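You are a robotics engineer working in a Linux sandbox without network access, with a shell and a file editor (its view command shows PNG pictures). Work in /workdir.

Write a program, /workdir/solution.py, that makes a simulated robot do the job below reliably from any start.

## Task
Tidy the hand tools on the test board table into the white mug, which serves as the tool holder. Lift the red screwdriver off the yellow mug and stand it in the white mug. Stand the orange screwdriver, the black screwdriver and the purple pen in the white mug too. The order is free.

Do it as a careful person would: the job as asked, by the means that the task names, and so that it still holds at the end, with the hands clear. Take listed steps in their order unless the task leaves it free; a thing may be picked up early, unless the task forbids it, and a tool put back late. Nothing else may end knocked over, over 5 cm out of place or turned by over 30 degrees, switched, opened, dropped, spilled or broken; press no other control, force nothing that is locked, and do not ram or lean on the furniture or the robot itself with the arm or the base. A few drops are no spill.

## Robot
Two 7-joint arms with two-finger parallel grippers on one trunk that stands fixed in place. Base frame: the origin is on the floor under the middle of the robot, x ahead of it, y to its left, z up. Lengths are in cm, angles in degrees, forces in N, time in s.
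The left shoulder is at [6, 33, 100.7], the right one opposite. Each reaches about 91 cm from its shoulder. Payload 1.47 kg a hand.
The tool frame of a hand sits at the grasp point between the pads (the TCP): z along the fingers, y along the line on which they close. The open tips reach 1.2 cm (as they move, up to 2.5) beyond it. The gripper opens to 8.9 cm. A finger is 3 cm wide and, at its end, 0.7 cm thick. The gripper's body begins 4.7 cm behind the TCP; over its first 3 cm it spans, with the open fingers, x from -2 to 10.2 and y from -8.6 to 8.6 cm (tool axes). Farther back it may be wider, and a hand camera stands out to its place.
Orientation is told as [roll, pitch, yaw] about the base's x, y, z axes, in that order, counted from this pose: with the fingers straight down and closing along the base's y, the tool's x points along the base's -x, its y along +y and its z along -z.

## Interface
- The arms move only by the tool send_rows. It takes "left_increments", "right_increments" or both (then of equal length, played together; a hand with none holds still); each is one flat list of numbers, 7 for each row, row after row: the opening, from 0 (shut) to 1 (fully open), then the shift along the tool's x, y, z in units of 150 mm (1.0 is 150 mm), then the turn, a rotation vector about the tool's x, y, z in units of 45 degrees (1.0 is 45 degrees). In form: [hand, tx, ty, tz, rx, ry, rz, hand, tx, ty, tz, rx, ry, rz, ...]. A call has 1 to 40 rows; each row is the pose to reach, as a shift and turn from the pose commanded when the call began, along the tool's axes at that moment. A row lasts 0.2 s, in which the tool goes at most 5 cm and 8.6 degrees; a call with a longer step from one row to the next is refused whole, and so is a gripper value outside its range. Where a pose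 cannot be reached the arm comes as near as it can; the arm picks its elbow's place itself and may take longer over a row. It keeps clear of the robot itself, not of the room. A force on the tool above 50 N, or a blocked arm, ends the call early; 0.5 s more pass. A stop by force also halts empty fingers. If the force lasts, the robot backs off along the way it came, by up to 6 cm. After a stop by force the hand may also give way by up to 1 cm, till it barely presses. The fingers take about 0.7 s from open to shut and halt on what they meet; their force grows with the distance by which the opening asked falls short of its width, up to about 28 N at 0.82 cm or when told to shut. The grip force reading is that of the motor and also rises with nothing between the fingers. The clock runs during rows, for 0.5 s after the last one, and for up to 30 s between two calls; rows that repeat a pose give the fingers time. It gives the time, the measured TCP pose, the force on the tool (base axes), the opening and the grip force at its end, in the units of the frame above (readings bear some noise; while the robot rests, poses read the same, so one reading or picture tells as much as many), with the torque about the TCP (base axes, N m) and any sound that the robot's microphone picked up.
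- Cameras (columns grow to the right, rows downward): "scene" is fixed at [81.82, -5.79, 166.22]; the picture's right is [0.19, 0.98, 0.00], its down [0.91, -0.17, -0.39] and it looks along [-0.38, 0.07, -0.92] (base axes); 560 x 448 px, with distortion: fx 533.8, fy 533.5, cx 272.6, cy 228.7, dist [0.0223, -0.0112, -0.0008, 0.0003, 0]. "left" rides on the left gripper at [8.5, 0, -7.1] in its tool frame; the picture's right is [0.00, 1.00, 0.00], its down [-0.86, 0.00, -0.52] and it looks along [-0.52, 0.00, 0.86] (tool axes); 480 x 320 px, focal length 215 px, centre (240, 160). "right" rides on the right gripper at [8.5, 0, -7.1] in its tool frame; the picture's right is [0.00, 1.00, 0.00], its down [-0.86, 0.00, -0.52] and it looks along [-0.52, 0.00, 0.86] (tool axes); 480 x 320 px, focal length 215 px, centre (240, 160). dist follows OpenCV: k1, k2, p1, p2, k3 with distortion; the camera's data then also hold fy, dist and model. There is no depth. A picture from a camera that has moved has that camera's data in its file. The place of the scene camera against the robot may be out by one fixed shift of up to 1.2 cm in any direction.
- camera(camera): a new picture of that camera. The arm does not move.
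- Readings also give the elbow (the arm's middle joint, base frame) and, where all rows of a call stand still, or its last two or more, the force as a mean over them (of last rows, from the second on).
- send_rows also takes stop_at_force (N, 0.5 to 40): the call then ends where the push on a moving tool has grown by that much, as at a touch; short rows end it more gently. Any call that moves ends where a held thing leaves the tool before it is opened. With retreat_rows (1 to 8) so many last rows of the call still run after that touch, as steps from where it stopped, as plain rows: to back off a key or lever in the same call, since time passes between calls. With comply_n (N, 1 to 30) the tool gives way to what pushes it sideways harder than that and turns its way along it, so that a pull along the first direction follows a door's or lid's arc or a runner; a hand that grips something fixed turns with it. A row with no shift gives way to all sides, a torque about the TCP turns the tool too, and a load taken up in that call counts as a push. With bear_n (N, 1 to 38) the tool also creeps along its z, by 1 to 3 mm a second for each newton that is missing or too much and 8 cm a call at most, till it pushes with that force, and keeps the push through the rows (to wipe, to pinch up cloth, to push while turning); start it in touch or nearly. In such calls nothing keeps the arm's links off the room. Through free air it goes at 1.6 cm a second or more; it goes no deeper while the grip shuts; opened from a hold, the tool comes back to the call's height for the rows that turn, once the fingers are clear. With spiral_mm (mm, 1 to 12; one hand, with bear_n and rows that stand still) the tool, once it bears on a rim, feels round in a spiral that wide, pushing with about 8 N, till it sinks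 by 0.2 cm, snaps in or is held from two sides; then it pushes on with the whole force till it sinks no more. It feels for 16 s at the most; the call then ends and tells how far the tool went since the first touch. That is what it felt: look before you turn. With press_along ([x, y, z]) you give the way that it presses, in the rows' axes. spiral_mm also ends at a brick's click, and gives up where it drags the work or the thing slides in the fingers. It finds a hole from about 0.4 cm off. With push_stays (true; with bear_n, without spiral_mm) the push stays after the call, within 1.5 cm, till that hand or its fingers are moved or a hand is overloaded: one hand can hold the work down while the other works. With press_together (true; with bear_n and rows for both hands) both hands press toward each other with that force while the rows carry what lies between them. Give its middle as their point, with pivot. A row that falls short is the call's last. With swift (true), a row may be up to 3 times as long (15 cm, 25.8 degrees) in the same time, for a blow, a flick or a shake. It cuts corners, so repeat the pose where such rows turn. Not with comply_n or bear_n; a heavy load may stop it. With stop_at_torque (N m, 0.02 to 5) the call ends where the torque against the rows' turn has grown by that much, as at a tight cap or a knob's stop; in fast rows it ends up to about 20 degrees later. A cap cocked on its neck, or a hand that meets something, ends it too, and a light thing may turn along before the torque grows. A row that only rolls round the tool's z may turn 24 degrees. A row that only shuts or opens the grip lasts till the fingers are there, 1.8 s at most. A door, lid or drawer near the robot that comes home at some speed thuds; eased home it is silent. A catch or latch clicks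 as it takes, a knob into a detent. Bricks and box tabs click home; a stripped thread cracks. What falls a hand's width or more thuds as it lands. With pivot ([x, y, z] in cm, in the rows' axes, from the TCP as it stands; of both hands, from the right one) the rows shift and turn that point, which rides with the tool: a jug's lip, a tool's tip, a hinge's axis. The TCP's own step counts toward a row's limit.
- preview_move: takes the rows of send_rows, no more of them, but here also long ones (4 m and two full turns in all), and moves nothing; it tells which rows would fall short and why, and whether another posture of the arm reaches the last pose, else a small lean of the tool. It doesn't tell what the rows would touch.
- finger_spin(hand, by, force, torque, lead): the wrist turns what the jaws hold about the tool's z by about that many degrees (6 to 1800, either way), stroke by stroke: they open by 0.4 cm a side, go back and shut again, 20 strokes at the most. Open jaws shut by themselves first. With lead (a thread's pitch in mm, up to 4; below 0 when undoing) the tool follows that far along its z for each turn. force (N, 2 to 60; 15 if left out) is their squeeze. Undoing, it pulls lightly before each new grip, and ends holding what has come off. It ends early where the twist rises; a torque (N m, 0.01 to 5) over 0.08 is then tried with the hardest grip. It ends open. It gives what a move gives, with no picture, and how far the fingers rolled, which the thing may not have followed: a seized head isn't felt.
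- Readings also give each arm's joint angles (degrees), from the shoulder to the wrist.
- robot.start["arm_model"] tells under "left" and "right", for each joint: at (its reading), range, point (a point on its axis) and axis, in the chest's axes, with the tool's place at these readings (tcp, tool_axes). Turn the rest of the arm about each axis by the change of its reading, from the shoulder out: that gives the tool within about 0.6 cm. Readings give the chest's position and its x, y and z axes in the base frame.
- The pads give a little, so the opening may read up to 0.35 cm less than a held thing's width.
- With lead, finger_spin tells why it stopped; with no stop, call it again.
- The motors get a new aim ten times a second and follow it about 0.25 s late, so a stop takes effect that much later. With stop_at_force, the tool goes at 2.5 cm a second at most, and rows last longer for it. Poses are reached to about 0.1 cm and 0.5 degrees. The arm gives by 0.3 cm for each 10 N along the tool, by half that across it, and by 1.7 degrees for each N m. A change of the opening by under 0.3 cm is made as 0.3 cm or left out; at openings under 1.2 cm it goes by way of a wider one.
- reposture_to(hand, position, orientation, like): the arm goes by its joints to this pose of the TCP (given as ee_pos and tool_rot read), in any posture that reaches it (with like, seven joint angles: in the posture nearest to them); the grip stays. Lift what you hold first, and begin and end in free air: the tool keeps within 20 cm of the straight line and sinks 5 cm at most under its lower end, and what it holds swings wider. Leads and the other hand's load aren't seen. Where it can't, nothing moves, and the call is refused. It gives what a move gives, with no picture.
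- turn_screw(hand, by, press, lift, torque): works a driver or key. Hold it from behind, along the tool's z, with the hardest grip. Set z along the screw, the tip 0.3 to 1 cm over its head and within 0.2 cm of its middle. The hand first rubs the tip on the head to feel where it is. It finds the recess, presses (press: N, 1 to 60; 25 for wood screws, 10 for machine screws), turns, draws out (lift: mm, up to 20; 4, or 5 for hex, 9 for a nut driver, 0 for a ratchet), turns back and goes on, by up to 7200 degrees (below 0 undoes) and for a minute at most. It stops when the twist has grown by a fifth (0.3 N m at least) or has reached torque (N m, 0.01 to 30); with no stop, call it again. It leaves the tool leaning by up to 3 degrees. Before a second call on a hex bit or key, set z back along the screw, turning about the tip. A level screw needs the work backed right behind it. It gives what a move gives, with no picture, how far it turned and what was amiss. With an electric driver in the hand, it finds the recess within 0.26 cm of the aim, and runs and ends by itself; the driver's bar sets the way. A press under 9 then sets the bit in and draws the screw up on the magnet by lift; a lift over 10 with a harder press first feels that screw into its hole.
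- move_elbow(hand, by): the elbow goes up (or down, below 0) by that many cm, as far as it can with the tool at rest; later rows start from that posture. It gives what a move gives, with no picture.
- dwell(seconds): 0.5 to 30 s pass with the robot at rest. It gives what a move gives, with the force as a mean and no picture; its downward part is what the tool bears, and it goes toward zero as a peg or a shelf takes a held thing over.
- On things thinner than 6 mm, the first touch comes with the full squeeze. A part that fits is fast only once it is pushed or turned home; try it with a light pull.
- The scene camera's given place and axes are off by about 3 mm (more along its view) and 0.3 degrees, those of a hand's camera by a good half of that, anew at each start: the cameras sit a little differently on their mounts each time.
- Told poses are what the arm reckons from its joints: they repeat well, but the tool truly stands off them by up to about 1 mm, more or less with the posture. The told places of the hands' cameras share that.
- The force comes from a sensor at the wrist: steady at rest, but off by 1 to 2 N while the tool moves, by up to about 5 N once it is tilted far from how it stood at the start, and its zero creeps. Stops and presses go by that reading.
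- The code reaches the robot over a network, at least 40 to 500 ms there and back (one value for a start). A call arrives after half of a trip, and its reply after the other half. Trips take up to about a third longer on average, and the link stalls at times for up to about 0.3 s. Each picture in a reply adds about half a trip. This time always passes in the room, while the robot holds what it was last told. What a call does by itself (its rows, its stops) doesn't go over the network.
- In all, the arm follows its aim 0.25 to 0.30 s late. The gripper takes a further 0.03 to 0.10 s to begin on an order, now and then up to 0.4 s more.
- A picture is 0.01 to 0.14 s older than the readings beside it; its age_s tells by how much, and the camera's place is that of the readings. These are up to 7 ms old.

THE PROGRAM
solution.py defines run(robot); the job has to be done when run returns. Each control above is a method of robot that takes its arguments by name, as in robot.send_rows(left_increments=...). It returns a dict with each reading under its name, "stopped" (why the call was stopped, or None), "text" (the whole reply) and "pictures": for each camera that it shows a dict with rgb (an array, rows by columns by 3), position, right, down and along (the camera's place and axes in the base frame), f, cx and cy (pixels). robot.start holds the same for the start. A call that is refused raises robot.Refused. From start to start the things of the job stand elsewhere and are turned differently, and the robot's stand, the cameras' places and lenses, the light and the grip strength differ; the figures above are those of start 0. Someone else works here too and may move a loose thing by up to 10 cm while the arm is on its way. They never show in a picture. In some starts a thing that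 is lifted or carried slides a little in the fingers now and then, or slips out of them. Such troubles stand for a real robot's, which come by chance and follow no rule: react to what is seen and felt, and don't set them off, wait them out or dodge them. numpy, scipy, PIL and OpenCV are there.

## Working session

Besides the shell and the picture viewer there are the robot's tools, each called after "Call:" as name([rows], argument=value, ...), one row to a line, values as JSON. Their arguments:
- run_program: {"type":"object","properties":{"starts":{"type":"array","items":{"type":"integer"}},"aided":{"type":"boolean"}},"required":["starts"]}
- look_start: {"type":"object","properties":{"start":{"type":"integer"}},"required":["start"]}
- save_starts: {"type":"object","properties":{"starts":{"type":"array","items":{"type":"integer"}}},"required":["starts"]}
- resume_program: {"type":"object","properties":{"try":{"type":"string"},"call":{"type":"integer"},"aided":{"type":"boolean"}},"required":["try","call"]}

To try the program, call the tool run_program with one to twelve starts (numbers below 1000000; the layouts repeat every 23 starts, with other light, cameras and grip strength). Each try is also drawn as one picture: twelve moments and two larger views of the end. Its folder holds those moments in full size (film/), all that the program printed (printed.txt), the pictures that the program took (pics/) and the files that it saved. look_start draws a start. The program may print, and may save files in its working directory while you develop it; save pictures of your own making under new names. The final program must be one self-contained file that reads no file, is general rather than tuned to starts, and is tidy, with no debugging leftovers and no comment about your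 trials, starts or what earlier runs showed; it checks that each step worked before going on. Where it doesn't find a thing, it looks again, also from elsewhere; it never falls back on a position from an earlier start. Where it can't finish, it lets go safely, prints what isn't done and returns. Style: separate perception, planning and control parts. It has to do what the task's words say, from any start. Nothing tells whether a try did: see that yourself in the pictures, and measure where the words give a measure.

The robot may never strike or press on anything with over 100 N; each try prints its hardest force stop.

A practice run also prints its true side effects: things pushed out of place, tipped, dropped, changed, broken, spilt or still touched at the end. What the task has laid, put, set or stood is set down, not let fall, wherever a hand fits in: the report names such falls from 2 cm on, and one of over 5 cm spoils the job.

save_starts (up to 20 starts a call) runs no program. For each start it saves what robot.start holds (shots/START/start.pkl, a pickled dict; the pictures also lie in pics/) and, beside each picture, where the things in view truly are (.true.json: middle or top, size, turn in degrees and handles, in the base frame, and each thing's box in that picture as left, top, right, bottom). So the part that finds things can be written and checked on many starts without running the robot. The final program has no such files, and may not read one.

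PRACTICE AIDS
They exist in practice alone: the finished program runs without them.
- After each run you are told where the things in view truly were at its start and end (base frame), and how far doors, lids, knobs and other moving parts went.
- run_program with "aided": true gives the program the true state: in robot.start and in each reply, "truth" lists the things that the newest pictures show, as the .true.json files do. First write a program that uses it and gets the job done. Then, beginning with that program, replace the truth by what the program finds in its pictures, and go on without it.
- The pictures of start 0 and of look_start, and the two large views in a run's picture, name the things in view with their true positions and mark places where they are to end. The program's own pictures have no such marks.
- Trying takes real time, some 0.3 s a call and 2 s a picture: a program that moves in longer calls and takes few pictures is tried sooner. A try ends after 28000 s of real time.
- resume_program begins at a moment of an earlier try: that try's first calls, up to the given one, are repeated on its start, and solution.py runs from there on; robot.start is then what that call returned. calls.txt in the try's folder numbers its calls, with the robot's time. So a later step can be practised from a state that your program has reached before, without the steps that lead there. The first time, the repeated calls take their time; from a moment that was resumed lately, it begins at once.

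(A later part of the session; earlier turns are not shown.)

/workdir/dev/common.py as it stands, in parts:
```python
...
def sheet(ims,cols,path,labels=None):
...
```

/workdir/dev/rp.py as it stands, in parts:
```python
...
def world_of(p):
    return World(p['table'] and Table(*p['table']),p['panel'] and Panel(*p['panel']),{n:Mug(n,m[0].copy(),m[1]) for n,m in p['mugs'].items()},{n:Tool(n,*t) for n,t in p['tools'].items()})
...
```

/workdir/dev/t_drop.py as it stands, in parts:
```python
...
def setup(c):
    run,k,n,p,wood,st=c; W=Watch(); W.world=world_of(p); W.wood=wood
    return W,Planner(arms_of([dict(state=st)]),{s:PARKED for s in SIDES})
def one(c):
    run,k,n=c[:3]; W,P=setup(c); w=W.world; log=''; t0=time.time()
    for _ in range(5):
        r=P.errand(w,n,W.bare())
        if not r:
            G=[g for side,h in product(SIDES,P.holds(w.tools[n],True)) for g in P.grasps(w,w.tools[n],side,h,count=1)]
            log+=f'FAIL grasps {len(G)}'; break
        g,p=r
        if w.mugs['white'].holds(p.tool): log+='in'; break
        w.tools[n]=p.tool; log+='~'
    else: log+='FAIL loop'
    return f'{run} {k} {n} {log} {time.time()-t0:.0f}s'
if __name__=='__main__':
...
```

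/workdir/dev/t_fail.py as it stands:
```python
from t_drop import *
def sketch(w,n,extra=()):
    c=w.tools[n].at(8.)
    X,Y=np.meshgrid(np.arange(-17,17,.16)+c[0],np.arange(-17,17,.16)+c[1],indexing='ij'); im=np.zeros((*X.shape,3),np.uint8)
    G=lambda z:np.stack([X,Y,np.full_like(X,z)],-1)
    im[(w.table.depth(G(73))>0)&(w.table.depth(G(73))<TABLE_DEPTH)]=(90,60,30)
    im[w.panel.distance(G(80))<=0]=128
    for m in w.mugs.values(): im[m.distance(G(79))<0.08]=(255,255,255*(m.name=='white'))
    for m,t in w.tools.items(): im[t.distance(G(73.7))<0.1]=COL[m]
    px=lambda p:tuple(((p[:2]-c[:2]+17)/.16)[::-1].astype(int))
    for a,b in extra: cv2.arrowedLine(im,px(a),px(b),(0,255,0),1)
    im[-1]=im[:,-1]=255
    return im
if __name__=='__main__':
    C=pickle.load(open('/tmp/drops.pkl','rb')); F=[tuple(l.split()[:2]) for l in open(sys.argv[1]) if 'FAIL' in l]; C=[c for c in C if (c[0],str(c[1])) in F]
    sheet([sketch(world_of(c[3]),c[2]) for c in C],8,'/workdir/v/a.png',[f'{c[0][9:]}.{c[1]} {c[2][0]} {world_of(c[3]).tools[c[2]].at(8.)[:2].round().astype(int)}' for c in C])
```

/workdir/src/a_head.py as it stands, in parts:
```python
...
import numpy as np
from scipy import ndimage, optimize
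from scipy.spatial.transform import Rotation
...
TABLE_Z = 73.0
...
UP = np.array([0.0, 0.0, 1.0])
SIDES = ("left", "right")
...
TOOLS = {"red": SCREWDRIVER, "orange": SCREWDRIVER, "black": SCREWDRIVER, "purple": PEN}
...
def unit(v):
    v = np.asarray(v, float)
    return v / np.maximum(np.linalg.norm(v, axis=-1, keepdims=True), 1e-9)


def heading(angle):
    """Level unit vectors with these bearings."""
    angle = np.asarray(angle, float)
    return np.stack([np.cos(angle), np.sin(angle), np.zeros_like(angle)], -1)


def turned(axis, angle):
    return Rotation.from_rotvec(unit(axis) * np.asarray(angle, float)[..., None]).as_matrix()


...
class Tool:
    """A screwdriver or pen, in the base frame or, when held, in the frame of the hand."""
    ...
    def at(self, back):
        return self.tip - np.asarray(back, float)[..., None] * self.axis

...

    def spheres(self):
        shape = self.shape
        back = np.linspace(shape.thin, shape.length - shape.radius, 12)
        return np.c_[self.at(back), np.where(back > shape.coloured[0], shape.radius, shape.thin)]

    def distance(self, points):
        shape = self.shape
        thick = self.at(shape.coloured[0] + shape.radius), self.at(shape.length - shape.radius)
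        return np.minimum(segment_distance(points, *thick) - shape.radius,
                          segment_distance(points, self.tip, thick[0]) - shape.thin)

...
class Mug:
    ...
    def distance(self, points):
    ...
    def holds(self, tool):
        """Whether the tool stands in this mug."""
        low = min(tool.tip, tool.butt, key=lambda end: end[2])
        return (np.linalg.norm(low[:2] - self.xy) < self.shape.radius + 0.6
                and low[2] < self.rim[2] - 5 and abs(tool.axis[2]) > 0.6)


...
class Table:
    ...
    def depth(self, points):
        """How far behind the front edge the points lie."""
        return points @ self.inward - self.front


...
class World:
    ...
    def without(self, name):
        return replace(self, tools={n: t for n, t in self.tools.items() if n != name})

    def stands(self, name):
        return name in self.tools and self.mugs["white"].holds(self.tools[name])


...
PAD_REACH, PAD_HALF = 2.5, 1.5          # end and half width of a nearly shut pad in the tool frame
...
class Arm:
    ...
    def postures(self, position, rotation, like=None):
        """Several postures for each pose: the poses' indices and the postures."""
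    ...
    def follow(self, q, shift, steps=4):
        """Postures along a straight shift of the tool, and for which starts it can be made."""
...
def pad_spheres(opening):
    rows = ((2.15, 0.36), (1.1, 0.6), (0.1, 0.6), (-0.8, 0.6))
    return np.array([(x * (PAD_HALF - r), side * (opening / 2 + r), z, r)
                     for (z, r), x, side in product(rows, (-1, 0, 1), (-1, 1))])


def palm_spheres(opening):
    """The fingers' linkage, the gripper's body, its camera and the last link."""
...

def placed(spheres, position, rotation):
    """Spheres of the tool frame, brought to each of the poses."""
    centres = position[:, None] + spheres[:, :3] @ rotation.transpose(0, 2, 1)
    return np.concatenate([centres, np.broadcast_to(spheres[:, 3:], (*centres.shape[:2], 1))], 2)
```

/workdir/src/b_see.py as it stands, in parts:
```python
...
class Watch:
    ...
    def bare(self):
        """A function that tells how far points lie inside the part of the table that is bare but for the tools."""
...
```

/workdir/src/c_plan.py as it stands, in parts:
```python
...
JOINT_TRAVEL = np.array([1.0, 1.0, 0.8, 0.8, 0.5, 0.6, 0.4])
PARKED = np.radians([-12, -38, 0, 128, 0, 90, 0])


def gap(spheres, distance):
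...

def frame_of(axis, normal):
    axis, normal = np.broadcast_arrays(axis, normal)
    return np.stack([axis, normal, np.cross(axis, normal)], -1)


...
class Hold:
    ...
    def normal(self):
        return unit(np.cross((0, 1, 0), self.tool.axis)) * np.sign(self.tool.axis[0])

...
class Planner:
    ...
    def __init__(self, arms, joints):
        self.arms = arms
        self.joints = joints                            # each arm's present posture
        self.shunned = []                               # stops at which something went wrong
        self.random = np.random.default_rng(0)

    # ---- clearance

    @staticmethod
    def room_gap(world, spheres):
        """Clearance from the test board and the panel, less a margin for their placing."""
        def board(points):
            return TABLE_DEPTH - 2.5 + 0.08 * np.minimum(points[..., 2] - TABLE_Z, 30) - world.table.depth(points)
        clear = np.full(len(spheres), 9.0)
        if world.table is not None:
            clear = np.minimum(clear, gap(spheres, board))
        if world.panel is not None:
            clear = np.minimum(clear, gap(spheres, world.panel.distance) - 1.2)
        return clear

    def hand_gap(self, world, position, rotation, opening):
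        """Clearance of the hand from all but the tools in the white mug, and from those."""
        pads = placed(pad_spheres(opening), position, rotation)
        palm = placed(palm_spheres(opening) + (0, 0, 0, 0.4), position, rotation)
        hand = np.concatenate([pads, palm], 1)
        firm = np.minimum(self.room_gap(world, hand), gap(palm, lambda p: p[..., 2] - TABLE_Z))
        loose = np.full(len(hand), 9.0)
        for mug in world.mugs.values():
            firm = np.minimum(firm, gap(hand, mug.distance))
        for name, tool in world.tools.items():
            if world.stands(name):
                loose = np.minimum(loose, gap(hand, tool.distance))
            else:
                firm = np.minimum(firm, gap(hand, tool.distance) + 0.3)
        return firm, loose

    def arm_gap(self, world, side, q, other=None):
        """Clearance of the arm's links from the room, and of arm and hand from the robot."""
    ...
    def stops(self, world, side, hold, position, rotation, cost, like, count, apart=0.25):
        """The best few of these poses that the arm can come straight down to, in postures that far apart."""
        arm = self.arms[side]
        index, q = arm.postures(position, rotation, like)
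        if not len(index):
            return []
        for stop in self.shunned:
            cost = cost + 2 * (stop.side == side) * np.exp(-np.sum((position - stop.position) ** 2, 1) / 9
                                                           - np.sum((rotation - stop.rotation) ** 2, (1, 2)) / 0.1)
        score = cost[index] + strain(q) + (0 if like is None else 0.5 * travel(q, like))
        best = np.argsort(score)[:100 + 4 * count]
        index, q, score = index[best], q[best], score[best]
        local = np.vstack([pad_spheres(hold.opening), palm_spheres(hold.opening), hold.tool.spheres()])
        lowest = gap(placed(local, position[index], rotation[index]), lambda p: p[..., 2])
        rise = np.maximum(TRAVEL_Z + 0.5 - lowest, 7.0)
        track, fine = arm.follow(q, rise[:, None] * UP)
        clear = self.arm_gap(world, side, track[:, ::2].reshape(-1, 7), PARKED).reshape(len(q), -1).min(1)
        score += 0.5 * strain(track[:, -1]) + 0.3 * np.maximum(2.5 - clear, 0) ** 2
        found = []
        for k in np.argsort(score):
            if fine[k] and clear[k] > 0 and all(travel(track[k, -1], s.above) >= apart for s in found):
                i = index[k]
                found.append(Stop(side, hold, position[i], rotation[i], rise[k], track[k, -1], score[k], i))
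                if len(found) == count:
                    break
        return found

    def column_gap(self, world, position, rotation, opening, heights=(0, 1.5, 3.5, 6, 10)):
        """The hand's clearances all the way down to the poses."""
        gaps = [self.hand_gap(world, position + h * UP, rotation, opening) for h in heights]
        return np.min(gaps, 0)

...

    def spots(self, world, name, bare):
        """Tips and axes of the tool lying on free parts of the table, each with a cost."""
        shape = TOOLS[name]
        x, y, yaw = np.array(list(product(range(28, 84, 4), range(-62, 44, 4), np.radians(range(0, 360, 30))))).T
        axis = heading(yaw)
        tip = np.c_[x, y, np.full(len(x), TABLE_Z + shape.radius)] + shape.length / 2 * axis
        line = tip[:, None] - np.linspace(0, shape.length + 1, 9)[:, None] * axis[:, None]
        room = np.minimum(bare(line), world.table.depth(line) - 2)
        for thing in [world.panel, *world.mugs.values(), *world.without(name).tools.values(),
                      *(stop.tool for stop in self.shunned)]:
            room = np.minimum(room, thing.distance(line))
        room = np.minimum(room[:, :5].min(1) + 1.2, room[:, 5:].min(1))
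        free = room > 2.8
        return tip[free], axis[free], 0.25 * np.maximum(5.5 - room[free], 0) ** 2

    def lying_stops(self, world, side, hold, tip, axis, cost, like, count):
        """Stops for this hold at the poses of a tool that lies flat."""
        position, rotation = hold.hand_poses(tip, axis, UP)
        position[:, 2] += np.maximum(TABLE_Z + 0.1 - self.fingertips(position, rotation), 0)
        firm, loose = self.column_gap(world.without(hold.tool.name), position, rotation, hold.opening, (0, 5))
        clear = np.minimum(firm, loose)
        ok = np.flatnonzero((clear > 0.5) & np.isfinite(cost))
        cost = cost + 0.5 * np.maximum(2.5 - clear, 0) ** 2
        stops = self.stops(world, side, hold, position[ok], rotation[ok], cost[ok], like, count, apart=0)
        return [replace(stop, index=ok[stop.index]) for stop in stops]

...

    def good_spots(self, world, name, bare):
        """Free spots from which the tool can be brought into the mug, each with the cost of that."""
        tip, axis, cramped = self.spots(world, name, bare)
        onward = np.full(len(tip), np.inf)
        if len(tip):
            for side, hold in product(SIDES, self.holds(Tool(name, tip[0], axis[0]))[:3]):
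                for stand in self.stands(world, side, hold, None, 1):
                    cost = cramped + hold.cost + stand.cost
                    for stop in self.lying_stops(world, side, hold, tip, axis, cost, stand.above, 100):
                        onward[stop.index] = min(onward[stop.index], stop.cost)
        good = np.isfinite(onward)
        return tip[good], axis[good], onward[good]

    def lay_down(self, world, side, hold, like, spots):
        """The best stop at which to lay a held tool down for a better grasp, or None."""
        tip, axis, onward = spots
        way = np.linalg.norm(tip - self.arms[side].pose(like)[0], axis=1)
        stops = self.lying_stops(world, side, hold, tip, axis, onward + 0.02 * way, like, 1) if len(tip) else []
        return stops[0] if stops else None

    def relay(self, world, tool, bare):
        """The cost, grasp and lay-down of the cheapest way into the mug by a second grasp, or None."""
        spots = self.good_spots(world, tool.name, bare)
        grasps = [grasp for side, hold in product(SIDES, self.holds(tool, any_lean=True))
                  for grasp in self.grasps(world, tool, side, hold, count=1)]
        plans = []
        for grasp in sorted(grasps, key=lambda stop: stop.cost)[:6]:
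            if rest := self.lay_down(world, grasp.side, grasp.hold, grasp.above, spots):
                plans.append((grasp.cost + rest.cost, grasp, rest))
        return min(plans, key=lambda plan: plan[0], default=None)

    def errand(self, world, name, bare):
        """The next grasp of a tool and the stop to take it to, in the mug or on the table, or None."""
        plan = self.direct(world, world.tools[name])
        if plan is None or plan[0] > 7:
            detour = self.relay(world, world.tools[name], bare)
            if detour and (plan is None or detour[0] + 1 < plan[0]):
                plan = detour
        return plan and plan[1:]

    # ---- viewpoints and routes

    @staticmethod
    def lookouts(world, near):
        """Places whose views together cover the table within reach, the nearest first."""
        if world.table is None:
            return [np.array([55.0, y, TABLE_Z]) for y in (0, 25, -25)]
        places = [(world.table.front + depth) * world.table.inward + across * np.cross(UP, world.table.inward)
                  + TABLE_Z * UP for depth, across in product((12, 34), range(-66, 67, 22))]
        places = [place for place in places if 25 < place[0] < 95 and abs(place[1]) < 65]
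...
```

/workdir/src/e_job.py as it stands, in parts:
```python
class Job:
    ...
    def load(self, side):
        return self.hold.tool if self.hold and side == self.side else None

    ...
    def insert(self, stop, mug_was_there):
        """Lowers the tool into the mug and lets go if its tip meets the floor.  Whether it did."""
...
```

View /workdir/v/a.png

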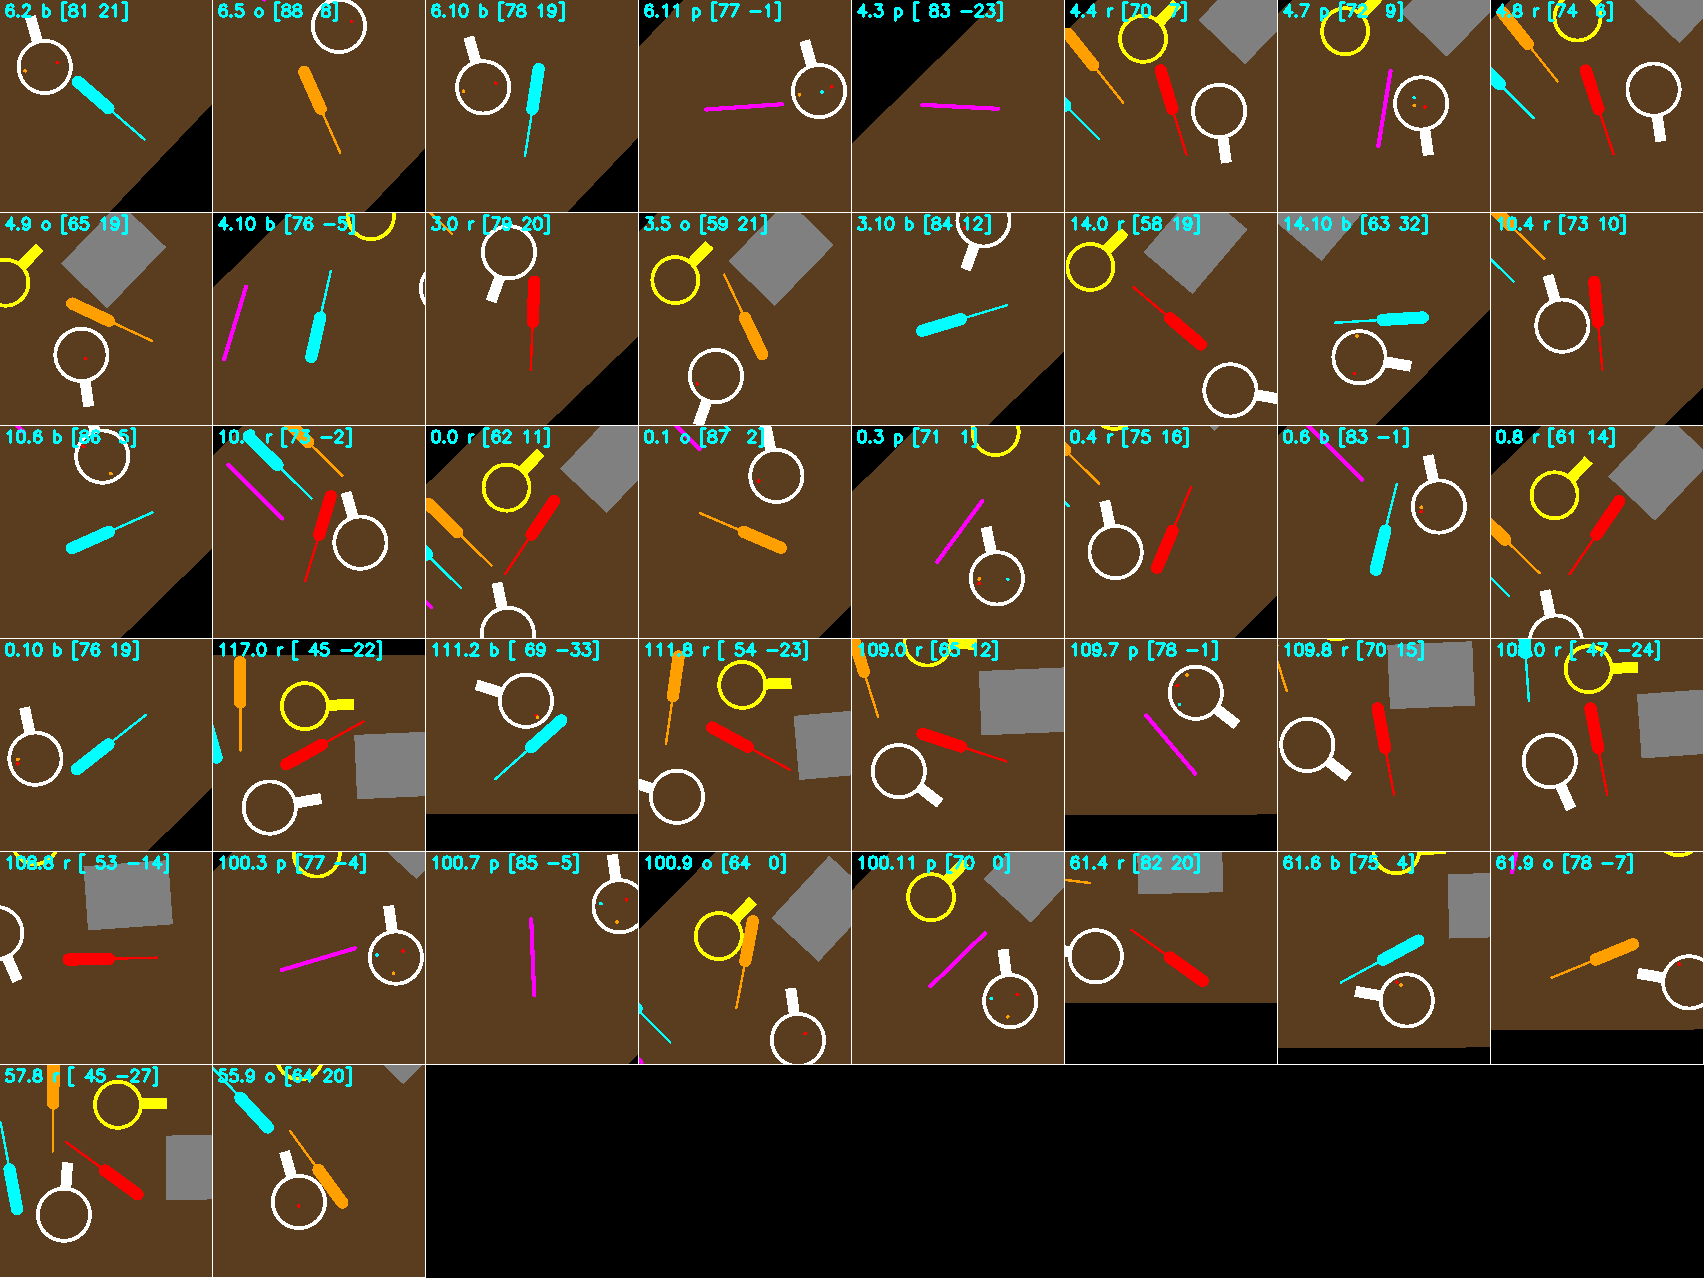

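```bash
cd /workdir; python - <<'P'
import re
p='src/c_plan.py'; s=open(p).read()

# stops may be for an empty, shut hand
s=s.replace('''        local = np.vstack([pad_spheres(hold.opening), palm_spheres(hold.opening), hold.tool.spheres()])
        lowest =''','''        local = hand_spheres(hold.opening, hold.tool) if hold else hand_spheres(0.0)
        lowest =''')

old=s[s.index('    def spots(self, world, name, bare):'):s.index('    def lying_stops(')]
new='''    @staticmethod
    def elbow_room(world, points, bare):
        """How far points on the table lie from its edge and from all that is on it."""
        things = [world.panel, *world.mugs.values(), *world.tools.values()]
        return np.min([bare(points), world.table.depth(points) - 2, *(thing.distance(points) for thing in things)], 0)

    def free_spots(self, world, name, bare):
        """Tips and axes of the tool lying on free parts of the table, and how cramped it is there."""
        shape = TOOLS[name]
        x, y, yaw = np.array(list(product(range(28, 84, 4), range(-62, 44, 4), np.radians(range(0, 360, 30))))).T
        axis = heading(yaw)
        tip = np.c_[x, y, np.full(len(x), TABLE_Z + shape.radius)] + shape.length / 2 * axis
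        line = tip[:, None] - np.linspace(0, shape.length + 1, 9)[:, None] * axis[:, None]
        room = self.elbow_room(world.without(name), line, bare)
        for stop in self.shunned:
            room = np.minimum(room, stop.tool.distance(line))
        room = np.minimum(room[:, :5].min(1) + 1.2, room[:, 5:].min(1))
        free = room > 2.8
        return tip[free], axis[free], 0.25 * np.maximum(5.5 - room[free], 0) ** 2

'''
s=s.replace(old,new)

old=s[s.index('    def good_spots('):s.index('    def lay_down(')]
new='''    def spots(self, world, name, bare):
        """Free spots, each with the cost of going on from there into the mug or, at a high one, to such a spot."""
        tip, axis, cramped = self.free_spots(world, name, bare)
        onward = np.full(len(tip), np.inf)
        for side, hold in product(SIDES, self.holds(Tool(name, tip[0], axis[0]))[:3] if len(tip) else []):
            for stand in self.stands(world, side, hold, None, 1):
                cost = cramped + hold.cost + stand.cost
                for stop in self.lying_stops(world, side, hold, tip, axis, cost, stand.above, 100):
                    onward[stop.index] = min(onward[stop.index], stop.cost)
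        good = np.isfinite(onward)
        detour = SECOND_RELAY + cramped + remoteness(tip, axis, tip[good], axis[good])
        return tip, axis, np.where(good, onward, detour)

'''
s=s.replace(old,new)

old=s[s.index('    def relay('):s.index('    def errand(')]
new='''    def relay(self, world, tool, bare):
        """The cost, grasp and lay-down of the cheapest way into the mug by a further grasp, or None."""
        spots = self.spots(world, tool.name, bare)
        grasps = [grasp for side, hold in product(SIDES, self.holds(tool, any_lean=True))
                  for grasp in self.grasps(world, tool, side, hold, count=1)]
        plans = []
        for grasp in sorted(grasps, key=lambda stop: stop.cost):
            if sum(plan[0] < SECOND_RELAY for plan in plans) == 5:
                break
            if rest := self.lay_down(world, grasp.side, grasp.hold, grasp.above, spots):
                plans.append((grasp.cost + rest.cost, grasp, rest))
        return min(plans, key=lambda plan: plan[0], default=None)

'''
s=s.replace(old,new)

s=s.replace('''    # ---- viewpoints and routes
''','''    def rake_stop(self, world, name, beside, push):
        """A stop with shut fingertips on the table beside the tool, from which they can make this push, or None."""
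        lean, bearing = np.array(list(product(np.radians([10, 25, 40, 55]), np.radians(range(0, 360, 15))))).T
        fingers = np.sin(lean)[:, None] * heading(bearing) - np.cos(lean)[:, None] * UP
        across = np.cross(heading(bearing), UP)
        rotation = frame_of(np.cross(across, fingers), across)
        position = (*beside[:2], TABLE_Z) - rotation @ (-PAD_HALF, 0, PAD_REACH)
        firm, loose = self.column_gap(world, position, rotation, 0.0)
        after = self.column_gap(world.without(name), position + push, rotation, 0.0)
        clear = np.min([firm - 0.4, loose, *after], 0)
        ok = clear > 0.2
        cost = lean + np.maximum(1.2 - clear, 0) ** 2
        for side in SIDES:
            for stop in self.stops(world, side, None, position[ok], rotation[ok], cost[ok], None, 2):
                track, fine = self.arms[side].follow(stop.above, push - stop.rise * UP)
                if fine[0] and self.arm_gap(world, side, track[:, -1], PARKED)[0] > 0:
                    return stop
        return None

    def rake(self, world, name, bare):
        """For a tool that no grasp reaches: a stop, and a push from there toward a better spot, or None."""
        tool, others = world.tools[name], world.without(name)
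        tip, axis, onward = self.spots(world, name, bare)
        tip, axis = tip[onward < SECOND_RELAY], axis[onward < SECOND_RELAY]
        either_way = np.vstack([tip, tip - tool.shape.length * axis]), np.vstack([axis, -axis])
        along = np.linspace(0, tool.shape.length, 9)
        room = np.minimum(self.elbow_room(others, tool.at(along), bare), 4)
        pushes = []
        for back, far, slant in product(along[1:-1], (-6, -3, 3, 6), (-0.6, 0, 0.6)):
            aside = np.sign(far) * unit(np.cross(UP, tool.axis))
            push = abs(far) * unit(aside + slant * tool.axis * (1, 1, 0))
            after = tool.pushed(back, push)
            gained = np.minimum(self.elbow_room(others, after.at(along), bare), 4) - room
            if (gained + np.maximum(room - 1.2, 0.2)).min() > 0:
                cost = remoteness(after.tip[None], after.axis[None], *either_way)[0] - gained.mean()
                pushes.append((cost + self.random.normal(0, 0.3), tool.at(back) - 2.2 * aside, push + 0.8 * aside))
        for _, beside, push in sorted(pushes, key=lambda entry: entry[0]):
            if bare(beside[None])[0] > 1 and (stop := self.rake_stop(world, name, beside, push)):
                return stop, push
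        return None

    # ---- viewpoints and routes
''')
s=s.replace('''PARKED = np.radians([-12, -38, 0, 128, 0, 90, 0])
''','''PARKED = np.radians([-12, -38, 0, 128, 0, 90, 0])
SECOND_RELAY = 30.0                     # the cost of laying a tool down twice on its way
''')
s=s.replace('''def frame_of(axis, normal):''','''def remoteness(tip, axis, goal_tip, goal_axis):
    """How far each pose of a tool is from the nearest of the goals, in place and in bearing."""
    turn = np.linalg.norm(axis[:, None] - goal_axis, axis=-1)
    way = np.linalg.norm((tip - 7 * axis)[:, None] - (goal_tip - 7 * goal_axis), axis=-1)
    return (0.3 * way + 4 * turn).min(1, initial=30)


def frame_of(axis, normal):''')
open(p,'w').write(s)

p='src/a_head.py'; s=open(p).read()
s=s.replace('from scipy import ndimage, optimize','from scipy import ndimage')
s=s.replace('''    def spheres(self):
        shape = self.shape''','''    def pushed(self, back, push):
        """About where it comes to lie on the table when it is pushed sideways at this place."""
        lever = self.shape.middle - back
        axis = unit(self.axis + push * lever / (lever ** 2 + 16))
        return Tool(self.name, self.at(back) + push + back * axis, axis)

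    def spheres(self):
        shape = self.shape''')
s=s.replace('''def placed(spheres''','''def hand_spheres(opening, load=None):
    return np.vstack([pad_spheres(opening), palm_spheres(opening)] + ([load.spheres()] if load else []))


def placed(spheres''')
open(p,'w').write(s)
P
cat > dev/t_rake.py <<'P'
from t_fail import *
def one2(c):
    run,k,n=c[:3]; W,P=setup(c); w=W.world; log=''; t0=time.time(); ims=[]; rng=np.random.default_rng(1)
    for _ in range(7):
        r=P.errand(w,n,W.bare())
        if not r:
            r=P.rake(w,n,W.bare())
            if not r: log+='FAIL norake'; ims.append(sketch(w,n)); break
            st,push=r; t=w.tools[n]; p=st.position+st.rotation@(-PAD_HALF,0,PAD_REACH); back=(t.tip-p)@t.axis
            ims.append(sketch(w,n,[(p,p+push)]))
            aside=unit(np.cross(UP,t.axis)); aside*=np.sign(aside@push)
            w.tools[n]=t.pushed(back,(push-.8*aside)*(1,1,0)*rng.uniform(.7,1.1)); log+='r'; continue
        g,p=r
        if w.mugs['white'].holds(p.tool): log+='in'; break
        w.tools[n]=p.tool; log+='~'
    else: log+='FAIL loop'
    return f'{run} {k} {n} {log} {time.time()-t0:.0f}s',ims
if __name__=='__main__':
    cv2.setNumThreads(1)
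    C=pickle.load(open('/tmp/drops.pkl','rb'))
    F=[tuple(l.split()[:2]) for l in open(sys.argv[1]) if 'FAIL' in l]; C=[c for c in C if (c[0],str(c[1])) in F]
    I=[];Lb=[]
    with Pool(2) as P:
        for o,ims in P.imap(one2,C):
            print(o,flush=True)
            if 'FAIL' in o: I+=ims[:4]; Lb+=[o[9:].replace('FAIL','')]*len(ims[:4])
    if I: sheet(I,8,'/workdir/v/a.png',Lb)
P
cd dev; export OMP_NUM_THREADS=1; time python t_rake.py /tmp/drop0.txt | tee /tmp/drop1.txt
```

```text
012_start6 2 black rr~in 6s
012_start6 5 orange FAIL norake 3s
012_start6 10 black rFAIL norake 5s
012_start6 11 purple r~in 4s
012_start4 3 purple FAIL norake 2s
012_start4 4 red FAIL norake 2s
012_start4 7 purple FAIL norake 2s
012_start4 8 red rrFAIL norake 6s
012_start4 9 orange ~~~~~~~FAIL loop 7s
012_start4 10 black ~~~~~~~FAIL loop 9s
012_start3 0 red FAIL norake 2s
012_start3 5 orange FAIL norake 2s
012_start3 10 black FAIL norake 2s
012_start14 0 red rFAIL norake 6s
012_start14 10 black FAIL norake 2s
012_start10 4 red FAIL norake 2s
012_start10 6 black FAIL norake 3s
012_start10 8 red FAIL norake 2s
012_start0 0 red r~in 4s
012_start0 1 orange FAIL norake 2s
012_start0 3 purple r~in 4s
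012_start0 4 red rr~in 5s
012_start0 6 black FAIL norake 2s
012_start0 8 red FAIL norake 3s
012_start0 10 black r~in 3s
010_start117 0 red FAIL norake 2s
010_start111 2 black rFAIL norake 4s
010_start111 8 red r~in 3s
010_start109 0 red FAIL norake 3s
010_start109 7 purple rr~in 9s
010_start109 8 red rFAIL norake 7s
010_start108 0 red rFAIL norake 5s
010_start108 8 red rrFAIL norake 7s
010_start100 3 purple r~in 4s
010_start100 7 purple r~in 4s
010_start100 9 orange rr~in 5s
010_start100 11 purple r~in 5s
009_start61 4 red FAIL norake 2s
009_start61 6 black rFAIL norake 7s
009_start61 9 orange r~in 5s
009_start57 8 red FAIL norake 3s
009_start55 9 orange FAIL norake 2s
real	1m24.999s
user	2m43.107s
sys	0m0.768s
```

```bash
cd /workdir/dev; cat > /tmp/d.py <<'P'
import sys; sys.path.insert(0,'/workdir/dev')
from t_fail import *
C=pickle.load(open('/tmp/drops.pkl','rb'))
F=[tuple(l.split()[:2]) for l in open('/tmp/drop1.txt') if ' FAIL norake' in l]; C=[c for c in C if (c[0],str(c[1])) in F]
ims=[]
for c in C:
    W,P=setup(c); w=W.world; n=c[2]; bare=W.bare(); calls=[]
    rs=P.rake_stop
    def f(*a): calls.append(a); return rs(*a)
    P.rake_stop=f; P.rake(w,n,bare); t=w.tools[n]
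    print(c[0],c[1],n,len(calls),'bare',bare(t.at(np.linspace(0,15,6))))
    im=sketch(w,n,[(a[2],a[2]+a[3]) for a in calls]); cc=t.at(8.)
    X,Y=np.meshgrid(np.arange(-17,17,.16)+cc[0],np.arange(-17,17,.16)+cc[1],indexing='ij'); b=bare(np.stack([X,Y,np.full_like(X,73)],-1))
    im[(b<.3)&(im==(90,60,30)).all(-1)]=(0,0,90); ims.append(im)
sheet(ims,7,'/workdir/v/a.png',[f'{c[0][9:]}.{c[1]} {world_of(c[3]).tools[c[2]].at(8.)[:2].round().astype(int)}' for c in C])
P
OMP_NUM_THREADS=1 python /tmp/d.py
```

```text
012_start6 5 orange 32 bare [5.19 5.77 5.25 5.24 2.73 0.9 ]
012_start4 3 purple 0 bare [5.02 2.56 1.97 1.6  1.47 2.13]
012_start4 4 red 35 bare [4.6  3.32 3.9  5.49 4.53 1.69]
012_start4 7 purple 23 bare [6.94 4.53 2.87 3.44 3.23 4.29]
012_start3 0 red 33 bare [0.6  2.87 4.96 6.42 3.71 1.52]
012_start3 5 orange 9 bare [1.79 2.74 3.69 4.74 4.61 3.66]
012_start3 10 black 10 bare [4.39 1.77 1.06 2.71 3.69 2.68]
012_start14 10 black 0 bare [2.8  2.45 2.28 3.   1.75 1.61]
012_start10 4 red 23 bare [1.98 2.59 1.28 1.88 3.51 5.58]
012_start10 6 black 35 bare [1.25 0.9  2.68 3.93 2.89 2.74]
012_start10 8 red 2 bare [0.56 0.7  3.   3.56 4.61 5.85]
012_start0 1 orange 5 bare [0.57 0.59 0.77 2.75 5.39 4.59]
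012_start0 6 black 0 bare [3.96 3.24 1.28 1.54 1.68 0.86]
012_start0 8 red 35 bare [6.88 7.4  5.84 5.59 3.5  0.98]
010_start117 0 red 1 bare [1.87 1.01 3.3  3.72 5.13 3.52]
010_start109 0 red 17 bare [3.93 2.84 2.56 4.65 3.7  2.76]
009_start61 4 red 2 bare [3.   3.76 3.7  1.94 2.   2.86]
009_start57 8 red 24 bare [6.54 5.83 5.6  5.9  6.   3.59]
009_start55 9 orange 18 bare [7.46 5.06 3.02 1.91 2.02 3.18]
```

View /workdir/v/a.png

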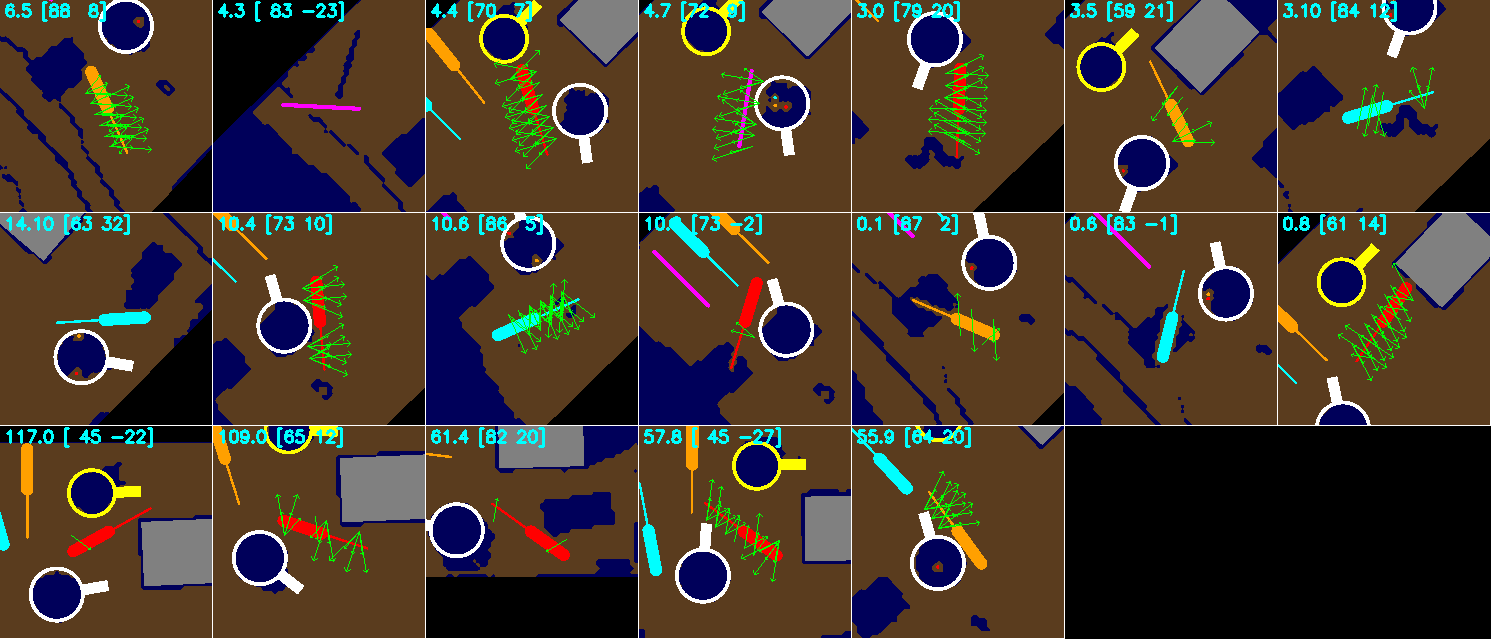

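```bash
cd /workdir/dev; cat > /tmp/d.py <<'P'
import sys; sys.path.insert(0,'/workdir/dev')
from t_fail import *
C=pickle.load(open('/tmp/drops.pkl','rb'))
F=[tuple(l.split()[:2]) for l in open('/tmp/drop1.txt') if ' FAIL norake' in l]; C=[c for c in C if (c[0],str(c[1])) in F]
for c in C:
    W,self=setup(c); world=W.world; name=c[2]; bare=W.bare(); st=np.zeros(7,int)
    def f(world,name,beside,push):
        lean, bearing = np.array(list(product(np.radians([10, 25, 40, 55]), np.radians(range(0, 360, 15))))).T
        fingers = np.sin(lean)[:, None] * heading(bearing) - np.cos(lean)[:, None] * UP
        across = np.cross(heading(bearing), UP)
        rotation = frame_of(np.cross(across, fingers), across)
        position = (*beside[:2], TABLE_Z) - rotation @ (-PAD_HALF, 0, PAD_REACH)
        firm, loose = self.column_gap(world, position, rotation, 0.0)
        after = self.column_gap(world.without(name), position + push, rotation, 0.0)
        clear = np.min([firm - 0.4, loose, *after], 0)
        ok = clear > 0.2
        st[0]+=1; st[1]+=ok.sum(); st[6]=100*rotation[30,2,0]
        for side in SIDES:
            st[2]+=len(self.arms[side].postures(position,rotation)[0])
            st[3]+=len(self.arms[side].postures(position[ok],rotation[ok])[0])
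            for stop in self.stops(world, side, None, position[ok], rotation[ok], lean[ok], None, 2):
                track, fine = self.arms[side].follow(stop.above, push - stop.rise * UP); st[4]+=1; st[5]+=fine[0]
    self.rake_stop=f; self.rake(world,name,bare)
    print(c[0],c[1],name,st)
P
OMP_NUM_THREADS=1 python /tmp/d.py
```

```text
012_start6 5 orange [ 32 886 368   0   0   0  42]
012_start4 3 purple [0 0 0 0 0 0 0]
012_start4 4 red [   35     6 15053     0     0     0    42]
012_start4 7 purple [  23   82 7702   60    0    0   42]
012_start3 0 red [  33  146 5960   65    0    0   42]
012_start3 5 orange [   9    0 4718    0    0    0   42]
012_start3 10 black [ 10 116 835  15   1   1  42]
012_start14 10 black [0 0 0 0 0 0 0]
012_start10 4 red [  23    1 7094    0    0    0   42]
012_start10 6 black [  35  214 2201   10    0    0   42]
012_start10 8 red [  2   0 500   0   0   0  42]
012_start0 1 orange [  5  26 113   0   0   0  42]
012_start0 6 black [0 0 0 0 0 0 0]
012_start0 8 red [   35   125 21306   522    12    12    42]
010_start117 0 red [  1   0 678   0   0   0  42]
010_start109 0 red [  17    0 9163    0    0    0   42]
009_start61 4 red [  2   0 251   0   0   0  42]
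009_start57 8 red [   24     0 15981     0     0     0    42]
009_start55 9 orange [   18     0 10236     0     0     0    42]
```

```bash
cd /workdir/dev; cat > /tmp/d.py <<'P'
import sys; sys.path.insert(0,'/workdir/dev')
from t_fail import *
C=pickle.load(open('/tmp/drops.pkl','rb'))
F=[tuple(l.split()[:2]) for l in open('/tmp/drop1.txt') if ' FAIL norake' in l]; C=[c for c in C if (c[0],str(c[1])) in F]
for c in C:
    W,self=setup(c); world=W.world; name=c[2]; bare=W.bare(); st=[]
    def f(world,name,beside,push):
        lean, bearing = np.array(list(product(np.radians([10, 25, 40, 55]), np.radians(range(0, 360, 15))))).T
        fingers = np.sin(lean)[:, None] * heading(bearing) - np.cos(lean)[:, None] * UP
        across = np.cross(heading(bearing), UP)
        rotation = frame_of(np.cross(across, fingers), across)
        position = (*beside[:2], TABLE_Z) - rotation @ (-PAD_HALF, 0, PAD_REACH)
        firm, loose = self.column_gap(world, position, rotation, 0.0)
        firm2, loose = self.column_gap(world.without(name), position, rotation, 0.0)
        after = self.column_gap(world.without(name), position + push, rotation, 0.0)
        st.append([firm.max(),firm2.max(),loose.max(),after[0].max(),np.minimum(firm2,after[0]).max(),np.minimum(firm,after[0]).max()])
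    self.rake_stop=f; self.rake(world,name,bare)
    print(c[0],c[1],name,np.max(st,0) if st else '')
P
OMP_NUM_THREADS=1 python /tmp/d.py
```

```text
012_start6 5 orange [2.07 3.02 9.   3.02 3.02 2.07]
012_start4 3 purple 
012_start4 4 red [0.74 1.54 9.   3.02 1.46 0.69]
012_start4 7 purple [1.32 2.42 3.97 3.02 2.42 1.32]
012_start3 0 red [2.11 3.02 9.   3.02 2.73 1.77]
012_start3 5 orange [0.09 0.11 9.   2.73 0.09 0.09]
012_start3 10 black [1.78 3.02 9.   3.02 3.02 1.46]
012_start14 10 black 
012_start10 4 red [1.06 1.06 9.   3.02 0.94 0.91]
012_start10 6 black [1.69 3.02 9.   3.02 3.02 1.49]
012_start10 8 red [-0.38 -0.38  9.    2.67 -0.38 -0.38]
012_start0 1 orange [1.34 3.02 9.   3.02 2.87 0.9 ]
012_start0 6 black 
012_start0 8 red [2.09 3.02 9.   3.02 2.73 1.72]
010_start117 0 red [ 0.67  0.87  9.   -0.6  -0.6  -0.6 ]
010_start109 0 red [ 0.15  0.15  9.    2.69 -0.89 -0.89]
009_start61 4 red [ 0.66  1.37  9.   -0.25 -0.47 -0.47]
009_start57 8 red [ 0.37  0.5   9.    1.81 -0.53 -0.53]
009_start55 9 orange [-0.36 -0.36  5.18  2.73 -0.36 -0.36]
```

```bash
cd /workdir/dev; cat > t_twist.py <<'P'
from t_fail import *
class WideHold(Hold):
    opening=5.0
def twists(P,world,name,bare):
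    tool=world.tools[name]; others=world.without(name); along=np.linspace(0,tool.shape.length,9)
    room=np.minimum(P.elbow_room(others,tool.at(along),bare)-.2,1.0); out=[]
    for angle in np.radians([20,-20,35,-35,50,-50]):
        for hold in P.holds(tool,True):
            back=(hold.tool.tip-(0,0,PAD_REACH-1))@hold.tool.axis
            def swung(a):
                ax=turned(UP,a)@tool.axis; return Tool(name,tool.at(back)+back*ax,ax)
            if any((P.elbow_room(others,swung(a).at(along),bare)<room).any() for a in (angle/2,angle)): continue
            h=WideHold(hold.tool,hold.cost); h.opening=3*abs(np.tan(angle))+hold.width/np.cos(angle)+1.3
            for side in SIDES:
                for g in P.grasps(world,swung(angle),side,h,count=1): out.append((g.cost+abs(angle),g))
        if out and angle<0: break
    return min(out,key=lambda o:o[0])[1] if out else None
def one2(c):
    run,k,n=c[:3]; W,P=setup(c); w=W.world; log=''; t0=time.time(); ims=[]; rng=np.random.default_rng(1)
    for _ in range(7):
        r=P.errand(w,n,W.bare())
        if not r:
            g=twists(P,w,n,W.bare())
            if not g: log+='FAIL notwist'; ims.append(sketch(w,n)); break
            ims.append(sketch(w,n,[(g.tool.butt,g.tool.tip)])); w.tools[n]=g.tool; log+='t'; continue
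        g,p=r
        if w.mugs['white'].holds(p.tool): log+='in'; break
        w.tools[n]=p.tool; log+='~'
    else: log+='FAIL loop'
    return f'{run} {k} {n} {log} {time.time()-t0:.0f}s',ims
if __name__=='__main__':
    cv2.setNumThreads(1)
    C=pickle.load(open('/tmp/drops.pkl','rb'))
    F=[tuple(l.split()[:2]) for l in open(sys.argv[1]) if 'FAIL' in l]; C=[c for c in C if (c[0],str(c[1])) in F]
    with Pool(2) as P:
        for o,ims in P.imap(one2,C): print(o,flush=True)
P
export OMP_NUM_THREADS=1; time python t_twist.py /tmp/drop0.txt > /tmp/drop2.txt; paste /tmp/drop2.txt <(cut -d' ' -f4- /tmp/drop1.txt); grep -c FAIL /tmp/drop2.txt /tmp/drop1.txt
```

```text
012_start6 2 black FAIL notwist 2s	rr~in 6s
012_start6 5 orange FAIL notwist 2s	FAIL norake 3s
012_start6 10 black tin 2s	rFAIL norake 5s
012_start6 11 purple t~in 3s	r~in 4s
012_start4 3 purple FAIL notwist 1s	FAIL norake 2s
012_start4 4 red FAIL notwist 2s	FAIL norake 2s
012_start4 7 purple FAIL notwist 2s	FAIL norake 2s
012_start4 8 red t~in 2s	rrFAIL norake 6s
012_start4 9 orange ~~~~~~~FAIL loop 7s	~~~~~~~FAIL loop 7s
012_start4 10 black ~~~~~~~FAIL loop 9s	~~~~~~~FAIL loop 9s
012_start3 0 red FAIL notwist 1s	FAIL norake 2s
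012_start3 5 orange FAIL notwist 1s	FAIL norake 2s
012_start3 10 black FAIL notwist 2s	FAIL norake 2s
012_start14 0 red tin 4s	rFAIL norake 6s
012_start14 10 black FAIL notwist 2s	FAIL norake 2s
012_start10 4 red FAIL notwist 2s	FAIL norake 2s
012_start10 6 black FAIL notwist 2s	FAIL norake 3s
012_start10 8 red FAIL notwist 1s	FAIL norake 2s
012_start0 0 red t~in 2s	r~in 4s
012_start0 1 orange FAIL notwist 1s	FAIL norake 2s
012_start0 3 purple t~in 4s	r~in 4s
012_start0 4 red FAIL notwist 2s	rr~in 5s
012_start0 6 black FAIL notwist 1s	FAIL norake 2s
012_start0 8 red FAIL notwist 2s	FAIL norake 3s
012_start0 10 black FAIL notwist 2s	r~in 3s
010_start117 0 red FAIL notwist 1s	FAIL norake 2s
010_start111 2 black FAIL notwist 2s	rFAIL norake 4s
010_start111 8 red t~in 2s	r~in 3s
010_start109 0 red FAIL notwist 2s	FAIL norake 3s
010_start109 7 purple t~in 4s	rr~in 9s
010_start109 8 red FAIL notwist 2s	rFAIL norake 7s
010_start108 0 red t~in 3s	rFAIL norake 5s
010_start108 8 red tin 2s	rrFAIL norake 7s
010_start100 3 purple t~in 3s	r~in 4s
010_start100 7 purple t~in 3s	r~in 4s
010_start100 9 orange FAIL notwist 1s	rr~in 5s
010_start100 11 purple t~in 5s	r~in 5s
009_start61 4 red FAIL notwist 1s	FAIL norake 2s
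009_start61 6 black FAIL notwist 2s	rFAIL norake 7s
009_start61 9 orange tin 2s	r~in 5s
009_start57 8 red FAIL notwist 2s	FAIL norake 3s
009_start55 9 orange FAIL notwist 1s	FAIL norake 2s
/tmp/drop2.txt:28
/tmp/drop1.txt:29
real	0m52.903s
user	1m39.690s
sys	0m0.455s
```

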